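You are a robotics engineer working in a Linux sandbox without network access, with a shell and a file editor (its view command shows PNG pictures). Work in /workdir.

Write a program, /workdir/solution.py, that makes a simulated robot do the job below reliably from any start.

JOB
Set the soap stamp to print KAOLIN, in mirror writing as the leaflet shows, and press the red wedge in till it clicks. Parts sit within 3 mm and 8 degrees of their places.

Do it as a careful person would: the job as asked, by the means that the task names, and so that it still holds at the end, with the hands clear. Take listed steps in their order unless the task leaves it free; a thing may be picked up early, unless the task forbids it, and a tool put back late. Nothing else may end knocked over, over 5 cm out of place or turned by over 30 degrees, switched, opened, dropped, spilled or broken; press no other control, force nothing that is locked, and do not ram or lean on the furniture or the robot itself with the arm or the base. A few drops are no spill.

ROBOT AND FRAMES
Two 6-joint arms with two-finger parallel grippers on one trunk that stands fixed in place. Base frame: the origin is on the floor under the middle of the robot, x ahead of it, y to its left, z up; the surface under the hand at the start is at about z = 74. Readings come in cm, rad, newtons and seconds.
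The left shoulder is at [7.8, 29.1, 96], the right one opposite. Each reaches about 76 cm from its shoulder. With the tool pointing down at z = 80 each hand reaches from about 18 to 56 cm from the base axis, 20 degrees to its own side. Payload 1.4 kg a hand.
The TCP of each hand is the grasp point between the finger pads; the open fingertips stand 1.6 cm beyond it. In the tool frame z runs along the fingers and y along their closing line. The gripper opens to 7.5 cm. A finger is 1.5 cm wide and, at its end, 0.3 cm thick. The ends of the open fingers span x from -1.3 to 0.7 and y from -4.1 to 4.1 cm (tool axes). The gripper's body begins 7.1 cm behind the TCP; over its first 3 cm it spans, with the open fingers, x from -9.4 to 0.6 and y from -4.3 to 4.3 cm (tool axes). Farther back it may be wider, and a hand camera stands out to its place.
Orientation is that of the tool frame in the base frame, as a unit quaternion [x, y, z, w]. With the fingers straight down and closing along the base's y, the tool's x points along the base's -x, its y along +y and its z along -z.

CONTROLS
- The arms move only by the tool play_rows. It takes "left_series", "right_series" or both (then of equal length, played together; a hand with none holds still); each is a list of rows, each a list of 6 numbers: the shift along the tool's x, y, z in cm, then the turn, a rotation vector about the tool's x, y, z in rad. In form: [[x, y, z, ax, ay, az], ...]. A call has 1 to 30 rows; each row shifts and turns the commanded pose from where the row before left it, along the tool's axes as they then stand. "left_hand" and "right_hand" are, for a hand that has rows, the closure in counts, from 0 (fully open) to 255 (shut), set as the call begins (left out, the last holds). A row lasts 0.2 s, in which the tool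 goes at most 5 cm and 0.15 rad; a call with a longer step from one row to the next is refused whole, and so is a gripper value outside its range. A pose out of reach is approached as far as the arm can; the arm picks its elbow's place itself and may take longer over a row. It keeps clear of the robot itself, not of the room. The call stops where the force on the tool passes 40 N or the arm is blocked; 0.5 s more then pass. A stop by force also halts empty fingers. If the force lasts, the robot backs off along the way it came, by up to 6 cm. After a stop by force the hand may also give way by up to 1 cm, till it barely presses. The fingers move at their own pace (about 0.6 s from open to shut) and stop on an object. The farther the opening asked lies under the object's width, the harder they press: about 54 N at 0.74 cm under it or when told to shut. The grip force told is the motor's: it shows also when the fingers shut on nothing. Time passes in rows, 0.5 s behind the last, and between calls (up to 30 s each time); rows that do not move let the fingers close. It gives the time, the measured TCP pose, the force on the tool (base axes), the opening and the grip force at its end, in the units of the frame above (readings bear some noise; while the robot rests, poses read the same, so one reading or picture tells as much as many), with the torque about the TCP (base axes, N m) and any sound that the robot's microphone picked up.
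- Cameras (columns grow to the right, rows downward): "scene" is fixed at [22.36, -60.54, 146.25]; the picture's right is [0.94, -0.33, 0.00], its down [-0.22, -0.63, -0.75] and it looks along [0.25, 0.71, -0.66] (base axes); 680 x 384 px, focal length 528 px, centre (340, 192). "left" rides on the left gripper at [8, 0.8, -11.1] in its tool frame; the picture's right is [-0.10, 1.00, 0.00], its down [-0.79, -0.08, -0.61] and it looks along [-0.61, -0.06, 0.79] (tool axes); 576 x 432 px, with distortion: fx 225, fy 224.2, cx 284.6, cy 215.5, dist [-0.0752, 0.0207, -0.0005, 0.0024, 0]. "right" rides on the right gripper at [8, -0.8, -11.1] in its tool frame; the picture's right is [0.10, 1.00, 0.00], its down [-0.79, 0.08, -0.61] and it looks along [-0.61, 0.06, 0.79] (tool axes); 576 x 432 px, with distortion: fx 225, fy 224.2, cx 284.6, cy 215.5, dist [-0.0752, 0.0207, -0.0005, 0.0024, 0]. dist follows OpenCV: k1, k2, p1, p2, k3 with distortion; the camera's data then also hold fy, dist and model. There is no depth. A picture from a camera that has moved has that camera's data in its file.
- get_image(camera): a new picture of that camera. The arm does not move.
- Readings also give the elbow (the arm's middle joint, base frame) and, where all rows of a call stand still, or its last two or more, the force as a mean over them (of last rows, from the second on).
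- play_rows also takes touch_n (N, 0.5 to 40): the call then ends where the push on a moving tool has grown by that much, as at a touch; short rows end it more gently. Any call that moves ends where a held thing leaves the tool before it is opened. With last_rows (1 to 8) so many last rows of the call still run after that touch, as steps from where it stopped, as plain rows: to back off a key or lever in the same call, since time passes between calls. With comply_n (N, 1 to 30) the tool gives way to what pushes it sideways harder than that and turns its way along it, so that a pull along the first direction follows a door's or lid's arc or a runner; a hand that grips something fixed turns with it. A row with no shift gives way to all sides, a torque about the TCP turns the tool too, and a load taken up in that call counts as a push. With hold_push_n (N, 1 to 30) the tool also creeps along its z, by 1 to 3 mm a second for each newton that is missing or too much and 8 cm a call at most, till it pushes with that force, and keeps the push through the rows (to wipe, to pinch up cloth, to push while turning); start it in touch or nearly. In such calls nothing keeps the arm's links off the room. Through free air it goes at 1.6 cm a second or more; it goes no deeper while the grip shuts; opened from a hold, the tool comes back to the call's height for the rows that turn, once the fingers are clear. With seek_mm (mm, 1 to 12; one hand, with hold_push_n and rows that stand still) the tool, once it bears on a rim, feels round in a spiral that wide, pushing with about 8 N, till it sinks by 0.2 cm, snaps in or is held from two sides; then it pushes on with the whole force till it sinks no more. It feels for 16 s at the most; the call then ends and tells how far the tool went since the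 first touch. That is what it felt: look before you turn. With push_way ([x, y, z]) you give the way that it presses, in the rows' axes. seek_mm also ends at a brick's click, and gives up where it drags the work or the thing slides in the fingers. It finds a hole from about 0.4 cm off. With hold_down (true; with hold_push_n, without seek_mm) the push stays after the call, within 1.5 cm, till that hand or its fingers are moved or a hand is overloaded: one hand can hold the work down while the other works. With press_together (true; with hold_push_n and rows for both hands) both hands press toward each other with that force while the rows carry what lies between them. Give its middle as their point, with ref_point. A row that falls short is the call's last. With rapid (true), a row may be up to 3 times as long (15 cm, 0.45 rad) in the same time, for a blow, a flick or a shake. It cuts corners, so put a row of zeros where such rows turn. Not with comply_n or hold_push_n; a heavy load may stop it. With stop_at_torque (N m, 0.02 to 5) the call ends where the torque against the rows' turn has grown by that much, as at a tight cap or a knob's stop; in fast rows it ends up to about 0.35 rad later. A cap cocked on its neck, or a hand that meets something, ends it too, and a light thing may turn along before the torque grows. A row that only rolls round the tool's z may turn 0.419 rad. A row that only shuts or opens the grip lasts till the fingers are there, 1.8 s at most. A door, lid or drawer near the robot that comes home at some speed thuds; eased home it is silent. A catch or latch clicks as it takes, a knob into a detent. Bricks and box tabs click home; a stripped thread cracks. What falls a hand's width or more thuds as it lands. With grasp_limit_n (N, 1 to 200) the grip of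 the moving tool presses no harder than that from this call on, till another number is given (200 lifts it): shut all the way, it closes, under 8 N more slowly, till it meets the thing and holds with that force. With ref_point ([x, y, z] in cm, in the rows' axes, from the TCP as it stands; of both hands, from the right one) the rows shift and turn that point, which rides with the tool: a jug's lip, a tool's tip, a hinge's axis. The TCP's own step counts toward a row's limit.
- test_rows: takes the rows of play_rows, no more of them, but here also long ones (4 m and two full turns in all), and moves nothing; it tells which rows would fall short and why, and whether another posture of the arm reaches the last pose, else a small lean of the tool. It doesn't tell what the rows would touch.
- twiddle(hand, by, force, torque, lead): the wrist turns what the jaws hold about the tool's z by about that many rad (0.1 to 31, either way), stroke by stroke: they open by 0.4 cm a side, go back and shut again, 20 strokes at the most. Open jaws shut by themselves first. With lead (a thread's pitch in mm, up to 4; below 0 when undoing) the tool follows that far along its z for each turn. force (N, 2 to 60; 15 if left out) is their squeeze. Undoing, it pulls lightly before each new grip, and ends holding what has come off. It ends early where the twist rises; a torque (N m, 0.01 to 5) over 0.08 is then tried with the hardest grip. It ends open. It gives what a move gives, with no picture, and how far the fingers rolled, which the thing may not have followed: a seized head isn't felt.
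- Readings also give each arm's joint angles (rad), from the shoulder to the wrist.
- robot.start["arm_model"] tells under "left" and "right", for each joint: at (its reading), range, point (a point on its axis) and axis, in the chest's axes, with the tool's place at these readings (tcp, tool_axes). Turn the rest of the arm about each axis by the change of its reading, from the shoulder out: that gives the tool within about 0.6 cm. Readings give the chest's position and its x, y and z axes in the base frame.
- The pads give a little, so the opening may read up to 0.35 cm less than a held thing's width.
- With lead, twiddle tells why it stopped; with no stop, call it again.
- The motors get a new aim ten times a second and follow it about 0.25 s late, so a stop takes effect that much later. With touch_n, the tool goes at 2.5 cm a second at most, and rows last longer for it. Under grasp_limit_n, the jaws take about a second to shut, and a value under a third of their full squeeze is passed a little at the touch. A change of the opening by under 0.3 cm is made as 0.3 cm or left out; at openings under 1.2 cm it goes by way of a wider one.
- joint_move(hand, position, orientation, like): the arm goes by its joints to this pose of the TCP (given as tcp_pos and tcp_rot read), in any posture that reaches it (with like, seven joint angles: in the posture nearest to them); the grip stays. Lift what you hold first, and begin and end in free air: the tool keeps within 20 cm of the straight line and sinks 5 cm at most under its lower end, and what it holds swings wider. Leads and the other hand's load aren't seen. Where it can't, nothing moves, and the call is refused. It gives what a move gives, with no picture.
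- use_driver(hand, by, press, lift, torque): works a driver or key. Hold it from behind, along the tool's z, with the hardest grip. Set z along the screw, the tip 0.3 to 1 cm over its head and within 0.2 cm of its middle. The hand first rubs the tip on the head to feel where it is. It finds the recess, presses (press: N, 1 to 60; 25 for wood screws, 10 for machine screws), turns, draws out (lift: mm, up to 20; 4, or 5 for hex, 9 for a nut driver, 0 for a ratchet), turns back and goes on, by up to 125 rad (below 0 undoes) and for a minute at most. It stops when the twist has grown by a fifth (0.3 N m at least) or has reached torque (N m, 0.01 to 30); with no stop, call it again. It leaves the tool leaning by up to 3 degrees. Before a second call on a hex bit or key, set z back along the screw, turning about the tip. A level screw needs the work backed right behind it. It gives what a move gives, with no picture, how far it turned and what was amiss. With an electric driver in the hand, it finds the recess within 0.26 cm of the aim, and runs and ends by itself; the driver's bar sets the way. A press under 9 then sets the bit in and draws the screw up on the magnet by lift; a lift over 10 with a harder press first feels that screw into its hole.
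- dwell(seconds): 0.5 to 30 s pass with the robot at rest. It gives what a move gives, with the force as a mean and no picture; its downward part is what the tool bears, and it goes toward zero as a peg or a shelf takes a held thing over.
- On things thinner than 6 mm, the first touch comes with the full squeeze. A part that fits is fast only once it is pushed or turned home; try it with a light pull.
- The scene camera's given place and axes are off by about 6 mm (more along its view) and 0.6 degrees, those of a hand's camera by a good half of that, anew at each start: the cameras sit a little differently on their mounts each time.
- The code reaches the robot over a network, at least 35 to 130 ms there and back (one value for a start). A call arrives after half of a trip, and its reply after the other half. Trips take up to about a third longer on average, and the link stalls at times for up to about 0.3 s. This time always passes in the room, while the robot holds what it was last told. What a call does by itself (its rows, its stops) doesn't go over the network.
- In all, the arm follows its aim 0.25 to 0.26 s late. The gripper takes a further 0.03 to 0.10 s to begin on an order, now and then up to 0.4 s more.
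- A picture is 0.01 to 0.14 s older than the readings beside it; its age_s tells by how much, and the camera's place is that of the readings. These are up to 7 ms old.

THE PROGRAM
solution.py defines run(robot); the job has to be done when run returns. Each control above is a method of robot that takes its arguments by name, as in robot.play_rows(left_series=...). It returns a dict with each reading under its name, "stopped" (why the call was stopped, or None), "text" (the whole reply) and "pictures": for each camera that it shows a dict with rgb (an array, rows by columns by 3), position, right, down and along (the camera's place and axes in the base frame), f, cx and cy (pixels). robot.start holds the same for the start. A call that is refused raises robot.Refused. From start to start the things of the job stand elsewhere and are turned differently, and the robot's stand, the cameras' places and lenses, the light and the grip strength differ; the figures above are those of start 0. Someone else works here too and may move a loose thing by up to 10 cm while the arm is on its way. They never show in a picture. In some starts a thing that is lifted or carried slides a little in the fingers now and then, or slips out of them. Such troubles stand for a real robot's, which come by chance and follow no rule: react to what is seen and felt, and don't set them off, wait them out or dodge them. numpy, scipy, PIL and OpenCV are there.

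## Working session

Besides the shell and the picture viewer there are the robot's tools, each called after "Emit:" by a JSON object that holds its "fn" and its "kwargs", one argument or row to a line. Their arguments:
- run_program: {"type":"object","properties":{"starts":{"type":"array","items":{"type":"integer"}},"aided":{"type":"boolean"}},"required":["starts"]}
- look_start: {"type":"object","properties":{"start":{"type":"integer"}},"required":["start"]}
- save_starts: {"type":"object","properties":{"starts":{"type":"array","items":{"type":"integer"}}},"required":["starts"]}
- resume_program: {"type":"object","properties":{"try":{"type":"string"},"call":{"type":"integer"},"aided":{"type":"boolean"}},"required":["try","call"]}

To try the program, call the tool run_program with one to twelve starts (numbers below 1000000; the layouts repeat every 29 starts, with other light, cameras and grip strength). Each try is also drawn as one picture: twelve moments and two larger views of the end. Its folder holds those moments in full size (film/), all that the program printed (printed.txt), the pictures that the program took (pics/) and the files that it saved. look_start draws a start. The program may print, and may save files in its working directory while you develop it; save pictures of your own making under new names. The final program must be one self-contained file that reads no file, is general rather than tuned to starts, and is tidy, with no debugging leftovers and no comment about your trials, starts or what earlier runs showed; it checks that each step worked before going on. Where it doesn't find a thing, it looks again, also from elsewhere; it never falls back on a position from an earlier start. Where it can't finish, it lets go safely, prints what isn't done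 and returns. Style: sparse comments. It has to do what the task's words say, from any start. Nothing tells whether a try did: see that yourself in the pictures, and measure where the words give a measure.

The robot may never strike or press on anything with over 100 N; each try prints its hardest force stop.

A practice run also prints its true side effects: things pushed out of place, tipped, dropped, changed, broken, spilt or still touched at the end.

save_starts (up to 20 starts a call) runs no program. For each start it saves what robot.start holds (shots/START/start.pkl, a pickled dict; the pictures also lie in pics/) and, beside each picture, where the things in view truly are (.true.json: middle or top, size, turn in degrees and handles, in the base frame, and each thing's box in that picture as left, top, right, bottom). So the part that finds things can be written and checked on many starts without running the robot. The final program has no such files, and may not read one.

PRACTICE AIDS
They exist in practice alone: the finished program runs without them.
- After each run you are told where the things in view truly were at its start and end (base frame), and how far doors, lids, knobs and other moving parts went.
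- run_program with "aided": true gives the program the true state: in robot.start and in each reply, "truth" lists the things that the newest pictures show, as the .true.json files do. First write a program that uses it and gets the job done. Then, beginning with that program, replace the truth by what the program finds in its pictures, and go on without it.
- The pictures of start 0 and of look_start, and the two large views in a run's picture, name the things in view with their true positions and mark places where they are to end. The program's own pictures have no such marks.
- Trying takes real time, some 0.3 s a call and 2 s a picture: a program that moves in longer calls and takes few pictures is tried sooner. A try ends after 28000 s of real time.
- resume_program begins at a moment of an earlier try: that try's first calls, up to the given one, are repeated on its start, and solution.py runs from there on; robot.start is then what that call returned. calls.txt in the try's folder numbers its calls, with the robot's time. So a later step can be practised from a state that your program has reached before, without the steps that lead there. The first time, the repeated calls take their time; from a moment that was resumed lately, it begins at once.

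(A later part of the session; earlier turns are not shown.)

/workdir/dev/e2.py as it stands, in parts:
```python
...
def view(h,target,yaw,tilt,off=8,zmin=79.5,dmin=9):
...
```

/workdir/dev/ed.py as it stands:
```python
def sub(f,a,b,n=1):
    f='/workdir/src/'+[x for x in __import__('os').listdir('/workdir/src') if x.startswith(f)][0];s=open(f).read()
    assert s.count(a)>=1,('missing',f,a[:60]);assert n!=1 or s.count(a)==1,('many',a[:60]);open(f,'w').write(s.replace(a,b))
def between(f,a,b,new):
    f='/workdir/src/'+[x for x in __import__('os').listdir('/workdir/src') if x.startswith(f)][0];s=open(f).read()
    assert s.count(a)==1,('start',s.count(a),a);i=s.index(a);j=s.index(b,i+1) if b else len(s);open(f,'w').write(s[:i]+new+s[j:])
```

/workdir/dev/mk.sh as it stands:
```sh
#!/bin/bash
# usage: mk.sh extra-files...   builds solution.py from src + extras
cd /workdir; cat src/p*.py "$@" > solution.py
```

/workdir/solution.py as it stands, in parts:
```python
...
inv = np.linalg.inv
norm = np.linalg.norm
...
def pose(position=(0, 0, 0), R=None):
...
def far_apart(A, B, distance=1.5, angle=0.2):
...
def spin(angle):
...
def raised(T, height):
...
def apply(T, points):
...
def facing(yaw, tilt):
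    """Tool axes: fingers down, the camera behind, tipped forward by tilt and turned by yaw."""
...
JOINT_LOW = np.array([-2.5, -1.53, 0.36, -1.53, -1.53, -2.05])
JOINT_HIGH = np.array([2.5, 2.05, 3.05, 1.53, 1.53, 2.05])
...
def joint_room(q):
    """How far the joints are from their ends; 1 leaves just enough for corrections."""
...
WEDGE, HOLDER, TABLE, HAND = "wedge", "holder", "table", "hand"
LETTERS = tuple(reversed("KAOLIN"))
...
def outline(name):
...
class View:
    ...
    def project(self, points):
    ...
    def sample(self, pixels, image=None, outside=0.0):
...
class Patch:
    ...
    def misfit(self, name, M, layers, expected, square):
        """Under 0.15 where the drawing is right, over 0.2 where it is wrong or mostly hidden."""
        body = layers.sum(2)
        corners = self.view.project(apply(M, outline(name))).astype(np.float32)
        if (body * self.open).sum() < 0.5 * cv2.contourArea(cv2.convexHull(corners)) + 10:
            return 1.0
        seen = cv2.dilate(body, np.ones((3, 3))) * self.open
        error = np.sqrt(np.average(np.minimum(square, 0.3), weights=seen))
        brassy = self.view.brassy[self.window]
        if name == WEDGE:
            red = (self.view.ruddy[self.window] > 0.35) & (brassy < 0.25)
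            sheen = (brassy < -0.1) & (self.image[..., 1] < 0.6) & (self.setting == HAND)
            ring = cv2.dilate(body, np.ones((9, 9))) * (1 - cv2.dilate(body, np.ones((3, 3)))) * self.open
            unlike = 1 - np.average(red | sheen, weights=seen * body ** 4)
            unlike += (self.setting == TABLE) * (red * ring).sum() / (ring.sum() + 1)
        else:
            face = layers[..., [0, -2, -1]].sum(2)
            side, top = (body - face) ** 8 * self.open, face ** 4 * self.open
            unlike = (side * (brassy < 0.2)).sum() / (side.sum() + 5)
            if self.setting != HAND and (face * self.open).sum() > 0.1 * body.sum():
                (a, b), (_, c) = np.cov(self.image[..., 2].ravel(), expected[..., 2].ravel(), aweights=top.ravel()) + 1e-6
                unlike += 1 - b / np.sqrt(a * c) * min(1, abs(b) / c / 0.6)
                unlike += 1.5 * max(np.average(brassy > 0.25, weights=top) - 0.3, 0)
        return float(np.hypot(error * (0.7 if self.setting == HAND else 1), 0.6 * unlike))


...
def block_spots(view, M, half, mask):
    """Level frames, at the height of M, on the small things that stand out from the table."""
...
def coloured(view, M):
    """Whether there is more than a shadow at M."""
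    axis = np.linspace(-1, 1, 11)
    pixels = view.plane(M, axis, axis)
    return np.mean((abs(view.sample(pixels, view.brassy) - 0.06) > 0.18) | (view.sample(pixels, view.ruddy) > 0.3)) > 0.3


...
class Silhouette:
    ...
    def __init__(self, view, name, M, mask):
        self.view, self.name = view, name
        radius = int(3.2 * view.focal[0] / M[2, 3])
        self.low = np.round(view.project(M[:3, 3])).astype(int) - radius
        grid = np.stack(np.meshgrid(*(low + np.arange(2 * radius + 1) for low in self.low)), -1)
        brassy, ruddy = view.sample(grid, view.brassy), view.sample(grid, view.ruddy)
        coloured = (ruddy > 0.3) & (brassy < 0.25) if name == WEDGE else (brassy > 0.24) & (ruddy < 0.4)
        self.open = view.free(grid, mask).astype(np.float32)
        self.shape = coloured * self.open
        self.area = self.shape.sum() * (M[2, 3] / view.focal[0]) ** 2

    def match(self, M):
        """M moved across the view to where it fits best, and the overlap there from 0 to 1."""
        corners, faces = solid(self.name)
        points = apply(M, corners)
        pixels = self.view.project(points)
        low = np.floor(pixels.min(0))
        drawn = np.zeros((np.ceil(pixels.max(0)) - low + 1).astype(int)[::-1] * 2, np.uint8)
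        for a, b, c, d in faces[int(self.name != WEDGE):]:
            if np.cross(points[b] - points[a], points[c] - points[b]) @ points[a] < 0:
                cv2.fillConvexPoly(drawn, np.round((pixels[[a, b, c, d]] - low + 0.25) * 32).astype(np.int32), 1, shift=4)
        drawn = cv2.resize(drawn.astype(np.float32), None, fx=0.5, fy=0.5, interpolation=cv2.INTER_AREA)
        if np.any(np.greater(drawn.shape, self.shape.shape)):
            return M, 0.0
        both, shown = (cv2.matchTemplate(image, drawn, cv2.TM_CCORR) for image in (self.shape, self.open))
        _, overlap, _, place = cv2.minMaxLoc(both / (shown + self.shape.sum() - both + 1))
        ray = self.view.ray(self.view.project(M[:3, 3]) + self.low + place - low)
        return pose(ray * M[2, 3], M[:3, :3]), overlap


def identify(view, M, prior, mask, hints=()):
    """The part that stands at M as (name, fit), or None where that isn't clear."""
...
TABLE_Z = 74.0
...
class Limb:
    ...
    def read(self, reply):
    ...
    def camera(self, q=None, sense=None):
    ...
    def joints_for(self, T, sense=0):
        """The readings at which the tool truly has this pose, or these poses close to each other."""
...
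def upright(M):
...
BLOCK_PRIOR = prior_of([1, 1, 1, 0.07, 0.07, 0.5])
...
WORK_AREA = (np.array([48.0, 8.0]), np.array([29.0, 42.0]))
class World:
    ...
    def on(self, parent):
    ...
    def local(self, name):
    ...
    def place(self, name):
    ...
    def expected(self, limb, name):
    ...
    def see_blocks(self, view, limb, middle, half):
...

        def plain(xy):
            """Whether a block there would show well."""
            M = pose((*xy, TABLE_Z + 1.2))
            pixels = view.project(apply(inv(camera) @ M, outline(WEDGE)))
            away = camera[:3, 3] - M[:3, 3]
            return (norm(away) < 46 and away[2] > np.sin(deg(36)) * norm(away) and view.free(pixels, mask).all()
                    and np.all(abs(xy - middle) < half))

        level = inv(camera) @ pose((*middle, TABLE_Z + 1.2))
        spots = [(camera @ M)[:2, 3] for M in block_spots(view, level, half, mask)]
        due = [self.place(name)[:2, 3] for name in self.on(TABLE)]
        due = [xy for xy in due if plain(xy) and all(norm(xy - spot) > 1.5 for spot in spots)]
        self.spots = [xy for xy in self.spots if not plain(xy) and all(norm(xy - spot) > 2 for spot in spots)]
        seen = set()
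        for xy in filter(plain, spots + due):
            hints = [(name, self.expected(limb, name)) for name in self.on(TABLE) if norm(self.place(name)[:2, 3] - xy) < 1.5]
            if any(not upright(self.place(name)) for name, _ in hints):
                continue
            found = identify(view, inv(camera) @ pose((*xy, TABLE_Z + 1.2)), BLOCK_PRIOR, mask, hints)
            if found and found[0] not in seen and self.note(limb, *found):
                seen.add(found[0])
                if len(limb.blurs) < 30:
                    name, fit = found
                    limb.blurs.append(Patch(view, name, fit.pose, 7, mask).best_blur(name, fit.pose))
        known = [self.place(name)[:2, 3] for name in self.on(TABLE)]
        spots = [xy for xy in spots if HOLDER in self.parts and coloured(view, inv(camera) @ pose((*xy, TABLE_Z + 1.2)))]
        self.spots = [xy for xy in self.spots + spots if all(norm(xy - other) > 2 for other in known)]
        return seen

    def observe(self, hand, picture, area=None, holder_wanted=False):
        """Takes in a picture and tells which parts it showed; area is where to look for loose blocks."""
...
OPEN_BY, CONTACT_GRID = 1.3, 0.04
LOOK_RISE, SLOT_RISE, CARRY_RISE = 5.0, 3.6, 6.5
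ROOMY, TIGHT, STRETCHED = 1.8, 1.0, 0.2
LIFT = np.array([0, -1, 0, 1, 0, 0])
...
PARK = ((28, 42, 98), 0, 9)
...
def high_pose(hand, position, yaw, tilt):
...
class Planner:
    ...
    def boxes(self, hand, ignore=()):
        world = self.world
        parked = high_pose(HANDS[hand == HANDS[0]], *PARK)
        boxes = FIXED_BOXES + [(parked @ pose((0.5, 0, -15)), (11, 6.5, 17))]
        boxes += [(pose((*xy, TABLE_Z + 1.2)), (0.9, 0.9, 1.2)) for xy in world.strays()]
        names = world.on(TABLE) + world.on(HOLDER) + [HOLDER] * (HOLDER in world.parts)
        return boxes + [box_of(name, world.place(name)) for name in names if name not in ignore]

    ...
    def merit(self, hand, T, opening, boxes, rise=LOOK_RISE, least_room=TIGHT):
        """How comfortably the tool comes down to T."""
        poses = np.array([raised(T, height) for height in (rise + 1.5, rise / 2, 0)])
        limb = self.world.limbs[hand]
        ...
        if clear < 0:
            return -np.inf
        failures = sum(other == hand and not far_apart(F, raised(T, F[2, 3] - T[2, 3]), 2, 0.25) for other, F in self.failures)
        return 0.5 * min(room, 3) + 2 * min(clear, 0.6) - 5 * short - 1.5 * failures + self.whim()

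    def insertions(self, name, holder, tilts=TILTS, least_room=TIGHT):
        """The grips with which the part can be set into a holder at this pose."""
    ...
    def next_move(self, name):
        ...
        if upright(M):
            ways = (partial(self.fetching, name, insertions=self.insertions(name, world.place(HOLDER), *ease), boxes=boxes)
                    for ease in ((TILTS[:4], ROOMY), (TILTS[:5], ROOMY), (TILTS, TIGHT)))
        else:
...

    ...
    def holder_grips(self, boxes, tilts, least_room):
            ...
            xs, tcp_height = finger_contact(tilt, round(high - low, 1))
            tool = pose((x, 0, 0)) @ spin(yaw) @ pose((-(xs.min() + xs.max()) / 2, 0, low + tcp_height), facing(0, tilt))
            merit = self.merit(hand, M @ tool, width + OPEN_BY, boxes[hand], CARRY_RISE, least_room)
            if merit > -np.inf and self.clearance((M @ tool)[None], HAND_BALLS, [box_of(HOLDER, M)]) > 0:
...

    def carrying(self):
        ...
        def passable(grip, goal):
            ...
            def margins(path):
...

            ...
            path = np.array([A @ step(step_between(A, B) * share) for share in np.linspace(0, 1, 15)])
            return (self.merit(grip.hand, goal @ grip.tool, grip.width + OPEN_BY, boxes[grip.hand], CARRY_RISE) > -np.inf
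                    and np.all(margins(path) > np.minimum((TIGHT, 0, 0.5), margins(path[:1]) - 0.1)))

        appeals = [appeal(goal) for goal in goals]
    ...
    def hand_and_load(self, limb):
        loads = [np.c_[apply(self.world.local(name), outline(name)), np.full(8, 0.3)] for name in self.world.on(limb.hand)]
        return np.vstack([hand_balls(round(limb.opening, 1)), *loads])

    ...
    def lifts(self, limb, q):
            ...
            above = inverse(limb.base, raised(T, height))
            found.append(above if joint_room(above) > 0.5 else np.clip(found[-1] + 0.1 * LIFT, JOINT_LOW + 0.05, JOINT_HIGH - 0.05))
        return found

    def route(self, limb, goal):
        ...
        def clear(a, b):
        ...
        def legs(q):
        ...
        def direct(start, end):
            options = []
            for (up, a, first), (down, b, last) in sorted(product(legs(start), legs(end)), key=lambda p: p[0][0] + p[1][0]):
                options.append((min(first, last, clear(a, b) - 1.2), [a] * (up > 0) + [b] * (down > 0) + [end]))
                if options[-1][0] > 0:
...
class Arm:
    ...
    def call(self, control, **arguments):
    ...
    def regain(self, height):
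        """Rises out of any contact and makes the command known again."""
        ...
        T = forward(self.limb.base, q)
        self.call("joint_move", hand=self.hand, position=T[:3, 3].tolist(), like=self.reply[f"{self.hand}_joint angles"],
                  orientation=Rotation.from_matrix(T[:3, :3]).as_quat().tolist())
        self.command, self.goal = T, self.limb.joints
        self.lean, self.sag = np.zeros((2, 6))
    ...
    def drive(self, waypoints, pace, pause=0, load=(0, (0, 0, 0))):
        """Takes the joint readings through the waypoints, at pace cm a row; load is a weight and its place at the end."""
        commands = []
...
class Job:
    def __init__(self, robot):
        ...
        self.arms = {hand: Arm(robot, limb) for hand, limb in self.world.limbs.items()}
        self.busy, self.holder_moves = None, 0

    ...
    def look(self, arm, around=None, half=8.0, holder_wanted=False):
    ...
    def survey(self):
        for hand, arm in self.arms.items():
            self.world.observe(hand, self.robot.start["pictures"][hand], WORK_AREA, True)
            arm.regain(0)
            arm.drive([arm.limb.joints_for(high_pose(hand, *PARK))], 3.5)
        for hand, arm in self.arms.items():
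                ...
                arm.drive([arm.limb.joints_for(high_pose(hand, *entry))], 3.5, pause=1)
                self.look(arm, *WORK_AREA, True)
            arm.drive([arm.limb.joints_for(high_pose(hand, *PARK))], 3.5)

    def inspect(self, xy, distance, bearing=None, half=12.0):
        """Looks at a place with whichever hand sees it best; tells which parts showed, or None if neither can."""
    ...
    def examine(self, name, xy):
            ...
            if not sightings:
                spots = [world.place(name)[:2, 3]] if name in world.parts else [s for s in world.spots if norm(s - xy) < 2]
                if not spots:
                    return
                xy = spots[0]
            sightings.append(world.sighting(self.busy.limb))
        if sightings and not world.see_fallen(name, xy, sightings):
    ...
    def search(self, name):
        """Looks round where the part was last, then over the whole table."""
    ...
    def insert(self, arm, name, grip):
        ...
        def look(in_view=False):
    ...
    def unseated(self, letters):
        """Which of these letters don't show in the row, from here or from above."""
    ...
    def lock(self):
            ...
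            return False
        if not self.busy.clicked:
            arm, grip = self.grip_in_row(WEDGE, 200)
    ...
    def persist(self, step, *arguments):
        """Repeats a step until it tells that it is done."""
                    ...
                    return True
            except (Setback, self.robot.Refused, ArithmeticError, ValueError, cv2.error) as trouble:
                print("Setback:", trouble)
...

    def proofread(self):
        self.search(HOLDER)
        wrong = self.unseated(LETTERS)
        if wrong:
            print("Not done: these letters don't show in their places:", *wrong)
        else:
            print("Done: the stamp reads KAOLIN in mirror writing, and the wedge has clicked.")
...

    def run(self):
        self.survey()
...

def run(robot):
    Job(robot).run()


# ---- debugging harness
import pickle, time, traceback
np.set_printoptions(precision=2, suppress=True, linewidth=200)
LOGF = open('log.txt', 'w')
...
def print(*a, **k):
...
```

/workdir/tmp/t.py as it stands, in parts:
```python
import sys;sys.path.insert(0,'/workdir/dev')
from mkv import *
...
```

```bash
cd /workdir && cp -r src tmp/src_before_tidy && cat > tmp/e.py <<'EOF'
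import sys; sys.path.insert(0,'/workdir/dev')
from ed import *
sub('p2','''                (a, b), (_, c) = np.cov(self.image[..., 2].ravel(), expected[..., 2].ravel(), aweights=top.ravel()) + 1e-6
''','''                blues = self.image[..., 2].ravel(), expected[..., 2].ravel()
                (a, b), (_, c) = np.cov(blues, aweights=top.ravel()) + 1e-6
''')
sub('p2','''    return np.mean((abs(view.sample(pixels, view.brassy) - 0.06) > 0.18) | (view.sample(pixels, view.ruddy) > 0.3)) > 0.3
''','''    brassy, ruddy = view.sample(pixels, view.brassy), view.sample(pixels, view.ruddy)
    return np.mean((abs(brassy - 0.06) > 0.18) | (ruddy > 0.3)) > 0.3
''')
sub('p2','''                cv2.fillConvexPoly(drawn, np.round((pixels[[a, b, c, d]] - low + 0.25) * 32).astype(np.int32), 1, shift=4)
''','''                face = np.round((pixels[[a, b, c, d]] - low + 0.25) * 32).astype(np.int32)
                cv2.fillConvexPoly(drawn, face, 1, shift=4)
''')
sub('p2','''        coloured = (ruddy > 0.3) & (brassy < 0.25) if name == WEDGE else (brassy > 0.24) & (ruddy < 0.4)
''','''        alike = (ruddy > 0.3) & (brassy < 0.25) if name == WEDGE else (brassy > 0.24) & (ruddy < 0.4)
''')
sub('p2','self.shape = coloured * self.open','self.shape = alike * self.open')
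sub('p3','''        def plain(xy):
            """Whether a block there would show well."""
''','''        def level(xy):
            return inv(camera) @ pose((*xy, TABLE_Z + 1.2))

        def plain(xy):
            """Whether a block there would show well."""
''')
sub('p3','''            M = pose((*xy, TABLE_Z + 1.2))
            pixels = view.project(apply(inv(camera) @ M, outline(WEDGE)))
            away = camera[:3, 3] - M[:3, 3]
''','''            pixels = view.project(apply(level(xy), outline(WEDGE)))
            away = camera[:3, 3] - (*xy, TABLE_Z + 1.2)
''')
sub('p3','''        level = inv(camera) @ pose((*middle, TABLE_Z + 1.2))
        spots = [(camera @ M)[:2, 3] for M in block_spots(view, level, half, mask)]
''','''        spots = [(camera @ M)[:2, 3] for M in block_spots(view, level(middle), half, mask)]
''')
sub('p3','''            hints = [(name, self.expected(limb, name)) for name in self.on(TABLE) if norm(self.place(name)[:2, 3] - xy) < 1.5]
            if any(not upright(self.place(name)) for name, _ in hints):
                continue
            found = identify(view, inv(camera) @ pose((*xy, TABLE_Z + 1.2)), BLOCK_PRIOR, mask, hints)
''','''            near = [name for name in self.on(TABLE) if norm(self.place(name)[:2, 3] - xy) < 1.5]
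            if not all(upright(self.place(name)) for name in near):
                continue
            found = identify(view, level(xy), BLOCK_PRIOR, mask, [(name, self.expected(limb, name)) for name in near])
''')
sub('p3','coloured(view, inv(camera) @ pose((*xy, TABLE_Z + 1.2)))','coloured(view, level(xy))')
sub('p4','''        failures = sum(other == hand and not far_apart(F, raised(T, F[2, 3] - T[2, 3]), 2, 0.25) for other, F in self.failures)
''','''        failures = sum(other == hand and not far_apart(F, raised(T, F[2, 3] - T[2, 3]), 2, 0.25)
                       for other, F in self.failures)
''')
sub('p4','''            ways = (partial(self.fetching, name, insertions=self.insertions(name, world.place(HOLDER), *ease), boxes=boxes)
''','''            holder = world.place(HOLDER)
            ways = (partial(self.fetching, name, insertions=self.insertions(name, holder, *ease), boxes=boxes)
''')
sub('p4','''            tool = pose((x, 0, 0)) @ spin(yaw) @ pose((-(xs.min() + xs.max()) / 2, 0, low + tcp_height), facing(0, tilt))
''','''            offset = -(xs.min() + xs.max()) / 2
            tool = pose((x, 0, 0)) @ spin(yaw) @ pose((offset, 0, low + tcp_height), facing(0, tilt))
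''')
sub('p4','''            return (self.merit(grip.hand, goal @ grip.tool, grip.width + OPEN_BY, boxes[grip.hand], CARRY_RISE) > -np.inf
                    and np.all(margins(path) > np.minimum((TIGHT, 0, 0.5), margins(path[:1]) - 0.1)))
''','''            merit = self.merit(grip.hand, goal @ grip.tool, grip.width + OPEN_BY, boxes[grip.hand], CARRY_RISE)
            return merit > -np.inf and np.all(margins(path) > np.minimum((TIGHT, 0, 0.5), margins(path[:1]) - 0.1))
''')
sub('p4','''        loads = [np.c_[apply(self.world.local(name), outline(name)), np.full(8, 0.3)] for name in self.world.on(limb.hand)]
''','''        world = self.world
        loads = [np.c_[apply(world.local(name), outline(name)), np.full(8, 0.3)] for name in world.on(limb.hand)]
''')
sub('p4','''            found.append(above if joint_room(above) > 0.5 else np.clip(found[-1] + 0.1 * LIFT, JOINT_LOW + 0.05, JOINT_HIGH - 0.05))
''','''            if joint_room(above) <= 0.5:
                above = np.clip(found[-1] + 0.1 * LIFT, JOINT_LOW + 0.05, JOINT_HIGH - 0.05)
            found.append(above)
''')
sub('p4','''            options = []
            for (up, a, first), (down, b, last) in sorted(product(legs(start), legs(end)), key=lambda p: p[0][0] + p[1][0]):
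''','''            options, pairs = [], sorted(product(legs(start), legs(end)), key=lambda pair: pair[0][0] + pair[1][0])
            for (up, a, first), (down, b, last) in pairs:
''')
sub('p5','''        self.call("joint_move", hand=self.hand, position=T[:3, 3].tolist(), like=self.reply[f"{self.hand}_joint angles"],
                  orientation=Rotation.from_matrix(T[:3, :3]).as_quat().tolist())
''','''        self.call("joint_move", hand=self.hand, like=self.reply[f"{self.hand}_joint angles"],
                  position=T[:3, 3].tolist(), orientation=Rotation.from_matrix(T[:3, :3]).as_quat().tolist())
''')
sub('p5','''"""Takes the joint readings through the waypoints, at pace cm a row; load is a weight and its place at the end."""''',
'''"""Takes the joint readings through the waypoints at pace cm a row; load is a weight and where it hangs."""''')
sub('p6','''                spots = [world.place(name)[:2, 3]] if name in world.parts else [s for s in world.spots if norm(s - xy) < 2]
                if not spots:
                    return
                xy = spots[0]
''','''                spots = [spot for spot in world.spots if norm(spot - xy) < 2]
                if not (spots or name in world.parts):
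                    return
                xy = world.place(name)[:2, 3] if name in world.parts else spots[0]
''')
sub('p6','''            self.world.observe(hand, self.robot.start["pictures"][hand], WORK_AREA, True)
            arm.regain(0)
''','''            if arm.reply is self.robot.start:
                self.world.observe(hand, arm.reply["pictures"][hand], WORK_AREA, True)
            arm.regain(0)
''')
sub('p6','''                self.look(arm, *WORK_AREA, True)
            arm.drive([arm.limb.joints_for(high_pose(hand, *PARK))], 3.5)
''','''                self.look(arm, *WORK_AREA, True)
            arm.drive([arm.limb.joints_for(high_pose(hand, *PARK))], 3.5)
        return True
''')
sub('p6','''            except (Setback, self.robot.Refused, ArithmeticError, ValueError, cv2.error) as trouble:''',
'''            except (Setback, self.robot.Refused, ArithmeticError, LookupError, ValueError, cv2.error) as trouble:''')
between('p6','''    def run(self):''','''def run(robot):''','''    def work(self):
        """Tells what isn't done, if anything."""
        if not self.persist(self.survey):
            return "the hands couldn't look over the table"
        for k, name in enumerate(LETTERS):
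            if not self.persist(self.set_part, name):
                return f"the wedge and the letters {', '.join(LETTERS[k:])} aren't set"
        if not self.persist(self.lock):
            return "the letters are set, but the wedge hasn't clicked"
        if not self.persist(self.proofread):
            return "the row couldn't be checked"
        if self.misprints:
            return f"the letters {', '.join(self.misprints)} don't show in their places"


''')
between('p6','''    def proofread(self):''','''    def work(self):''','''    def proofread(self):
        self.search(HOLDER)
        self.misprints = self.unseated(LETTERS)
        return True

''')
between('p6','''def run(robot):''',None,'''def run(robot):
    job = Job(robot)
    undone = job.work()
    if not job.persist(job.withdraw):
        print("Not done: a hand isn't clear.")
    print(f"Not done: {undone}." if undone else "The stamp reads KAOLIN in mirror writing, and the wedge has clicked.")
''')
sub('p6','self.busy, self.holder_moves = None, 0','self.busy, self.holder_moves, self.misprints = None, 0, []')
EOF
python3 tmp/e.py && dev/mk.sh && awk 'length > 120 {print FILENAME":"FNR": "length}' solution.py; python3 - <<'EOF'
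import ast,re,collections
s=open('/workdir/solution.py').read()
t=ast.parse(s)
words=collections.Counter(re.findall(r'\w+',s))
for n in ast.walk(t):
    if isinstance(n,(ast.FunctionDef,ast.ClassDef)) and words[n.name]<2: print('unused def',n.name)
    if isinstance(n,ast.Name) and isinstance(n.ctx,ast.Store) and words[n.id]<2: print('unused',n.id,n.lineno)
    if isinstance(n,ast.Attribute) and isinstance(n.ctx,ast.Store) and words[n.attr]<2: print('unused attr',n.attr,n.lineno)
    if isinstance(n,ast.FunctionDef):
        used={m.id for m in ast.walk(n) if isinstance(m,ast.Name) and isinstance(m.ctx,ast.Load)}
        for a in n.args.args:
            if a.arg not in used and a.arg!='self': print('unused arg',n.name,a.arg)
        for m in ast.walk(n):
            if isinstance(m,ast.Name) and isinstance(m.ctx,ast.Store) and m.id not in used and m.id!='_': print('unused local',n.name,m.id)
EOF
grep -n "robot.start" solution.py
```

```text
unused def run
unused def __getitem__
1708:        self.reply = robot.start
1843:        self.world = World(robot.start)
1880:            if arm.reply is self.robot.start:
```

```bash
cd /workdir && cat > tmp/e.py <<'EOF'
import sys; sys.path.insert(0,'/workdir/dev')
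from ed import *
sub('p6','''            if arm.reply is self.robot.start:
                self.world.observe(hand, arm.reply["pictures"][hand], WORK_AREA, True)
''','''            if arm.goal is None:
                self.world.observe(hand, self.robot.start["pictures"][hand], WORK_AREA, True)
''')
sub('p6','if not self.busy.clicked:','if not any(arm.clicked for arm in self.arms.values()):')
EOF
python3 tmp/e.py && dev/mk.sh dev/dbg.py && python3 -c "import ast;ast.parse(open('solution.py').read())"
```

```text
(no output)
```

Emit:
{"fn": "run_program", "kwargs": {
  "starts": [117],
  "aided": false
}}

```text
start 117: the program ran to its end; ended at 680 s after 320 calls; force stops 0; side effects: none; picture: runs/050_start117/film.png
truly, at the start (base frame, cm): stamp holder middle [32.2, 3.4, 75.8], turned 71.0 degrees; letter n block middle [61.9, -6.3, 75.2], turned 10.0 degrees; letter i block middle [57.3, 0.1, 75.2], turned -6.0 degrees; letter l block middle [48.5, -2.9, 75.2], turned 158.0 degrees; letter o block middle [51.3, -9.3, 75.2], turned 54.0 degrees; letter a block middle [53.5, 3.2, 75.2], turned 22.0 degrees; letter k block middle [45.0, 1.5, 75.2], turned 8.0 degrees; lock wedge middle [41.2, 24.7, 75.0], turned -41.0 degrees; letter t block middle [43.3, 10.0, 75.2], turned -90.0 degrees; letter e block middle [49.8, -13.0, 75.2], turned -90.0 degrees; battery pack middle [47.3, 28.0, 76.2], turned -90.0 degrees; mould tube middle [53.3, -31.0, 80.0], turned -90.0 degrees; kaolin dose jar middle [56.3, 26.5, 76.7], turned -90.0 degrees; clamp knob middle [47.3, 35.5, 75.0], turned -90.0 degrees; stand post middle [47.3, 42.5, 82.8], turned -90.0 degrees; silicone end plug middle [47.8, -40.0, 75.0], turned -90.0 degrees
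truly, at the end (base frame, cm): stamp holder middle [32.2, 3.4, 75.8], turned 71.0 degrees; letter n block middle [30.8, -0.5, 77.9], turned 71.0 degrees; letter i block middle [31.2, 0.7, 77.9], turned -109.0 degrees; letter l block middle [31.6, 1.8, 77.9], turned 71.0 degrees; letter o block middle [32.1, 3.1, 77.9], turned 71.0 degrees; letter a block middle [32.6, 4.4, 77.9], turned 71.0 degrees; letter k block middle [33.0, 5.8, 77.9], turned 71.0 degrees; lock wedge middle [33.5, 7.2, 77.8], turned 70.0 degrees; stand post middle [47.3, 42.5, 82.8], turned -90.0 degrees; clamp knob middle [47.3, 35.5, 75.0], turned -90.0 degrees; silicone end plug middle [47.8, -40.0, 75.0], turned -90.0 degrees; battery pack middle [47.3, 28.0, 76.2], turned -90.0 degrees; mould tube middle [53.3, -31.0, 80.0], turned -90.0 degrees; holder arm middle [55.3, 38.3, 74.7], turned 180.0 degrees; flower screen middle [56.8, -40.0, 75.1], turned -90.0 degrees; column mould base middle [54.8, -55.0, 82.5], turned -90.0 degrees
Setback: the N has moved
Setback: the I has slid in the fingers
Setback: the wedge doesn't sit right in the fingers
Setback: the wedge has slid in the fingers
The stamp reads KAOLIN in mirror writing, and the wedge has clicked.
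calls 320 pics 77 time 680.4 cpu 38
```

View /workdir/runs/050_start117/film.png

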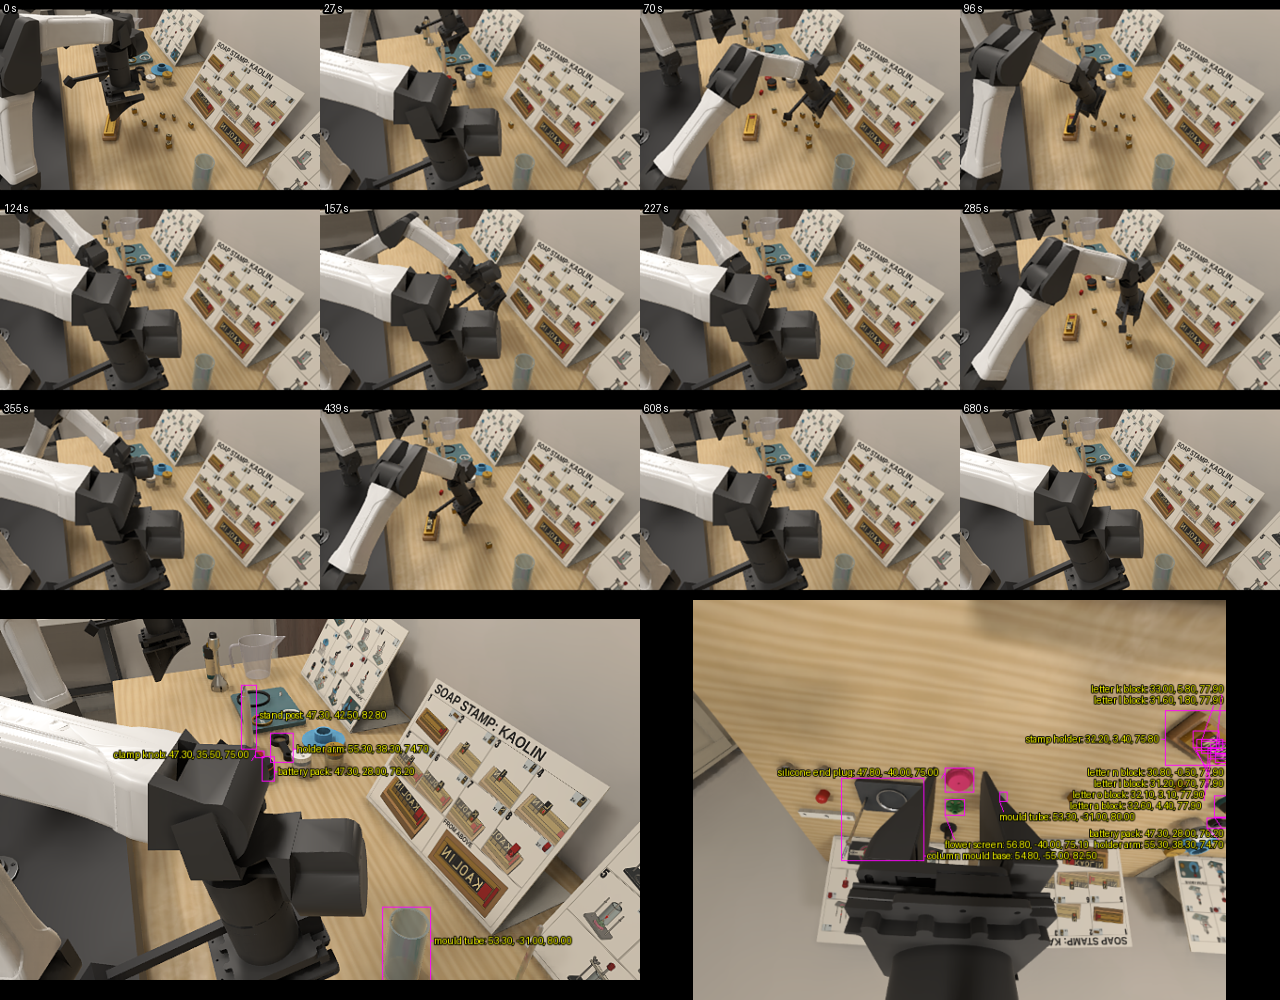

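```bash
cd /workdir && python3 dev/sm.py 050; ls runs/050_start117 runs/050_start117/film
```

```text
117 N~r38 {62:N has moved} N~r30 N>l10 I~l38 {173:I has slid in the fingers} I>l10 L>l20 O>r20 A~l30 A>r10 K>r20 w~l30 w>l-0 {567:wedge doesn't sit right in the fin} {583:wedge has slid in the fingers} w>r20 P20T {680:The stamp reads KAOLIN in mirror w} {680:calls 320 pics 77 time 680.4 cpu 3}
runs/050_start117:
calls.txt
film
film.png
log.txt
pics
pics.pkl
printed.txt
solution.py

runs/050_start117/film:
00_0s.png
01_27s.png
02_70s.png
03_96s.png
04_124s.png
05_157s.png
06_227s.png
07_285s.png
08_355s.png
09_439s.png
10_608s.png
11_680s.png
```

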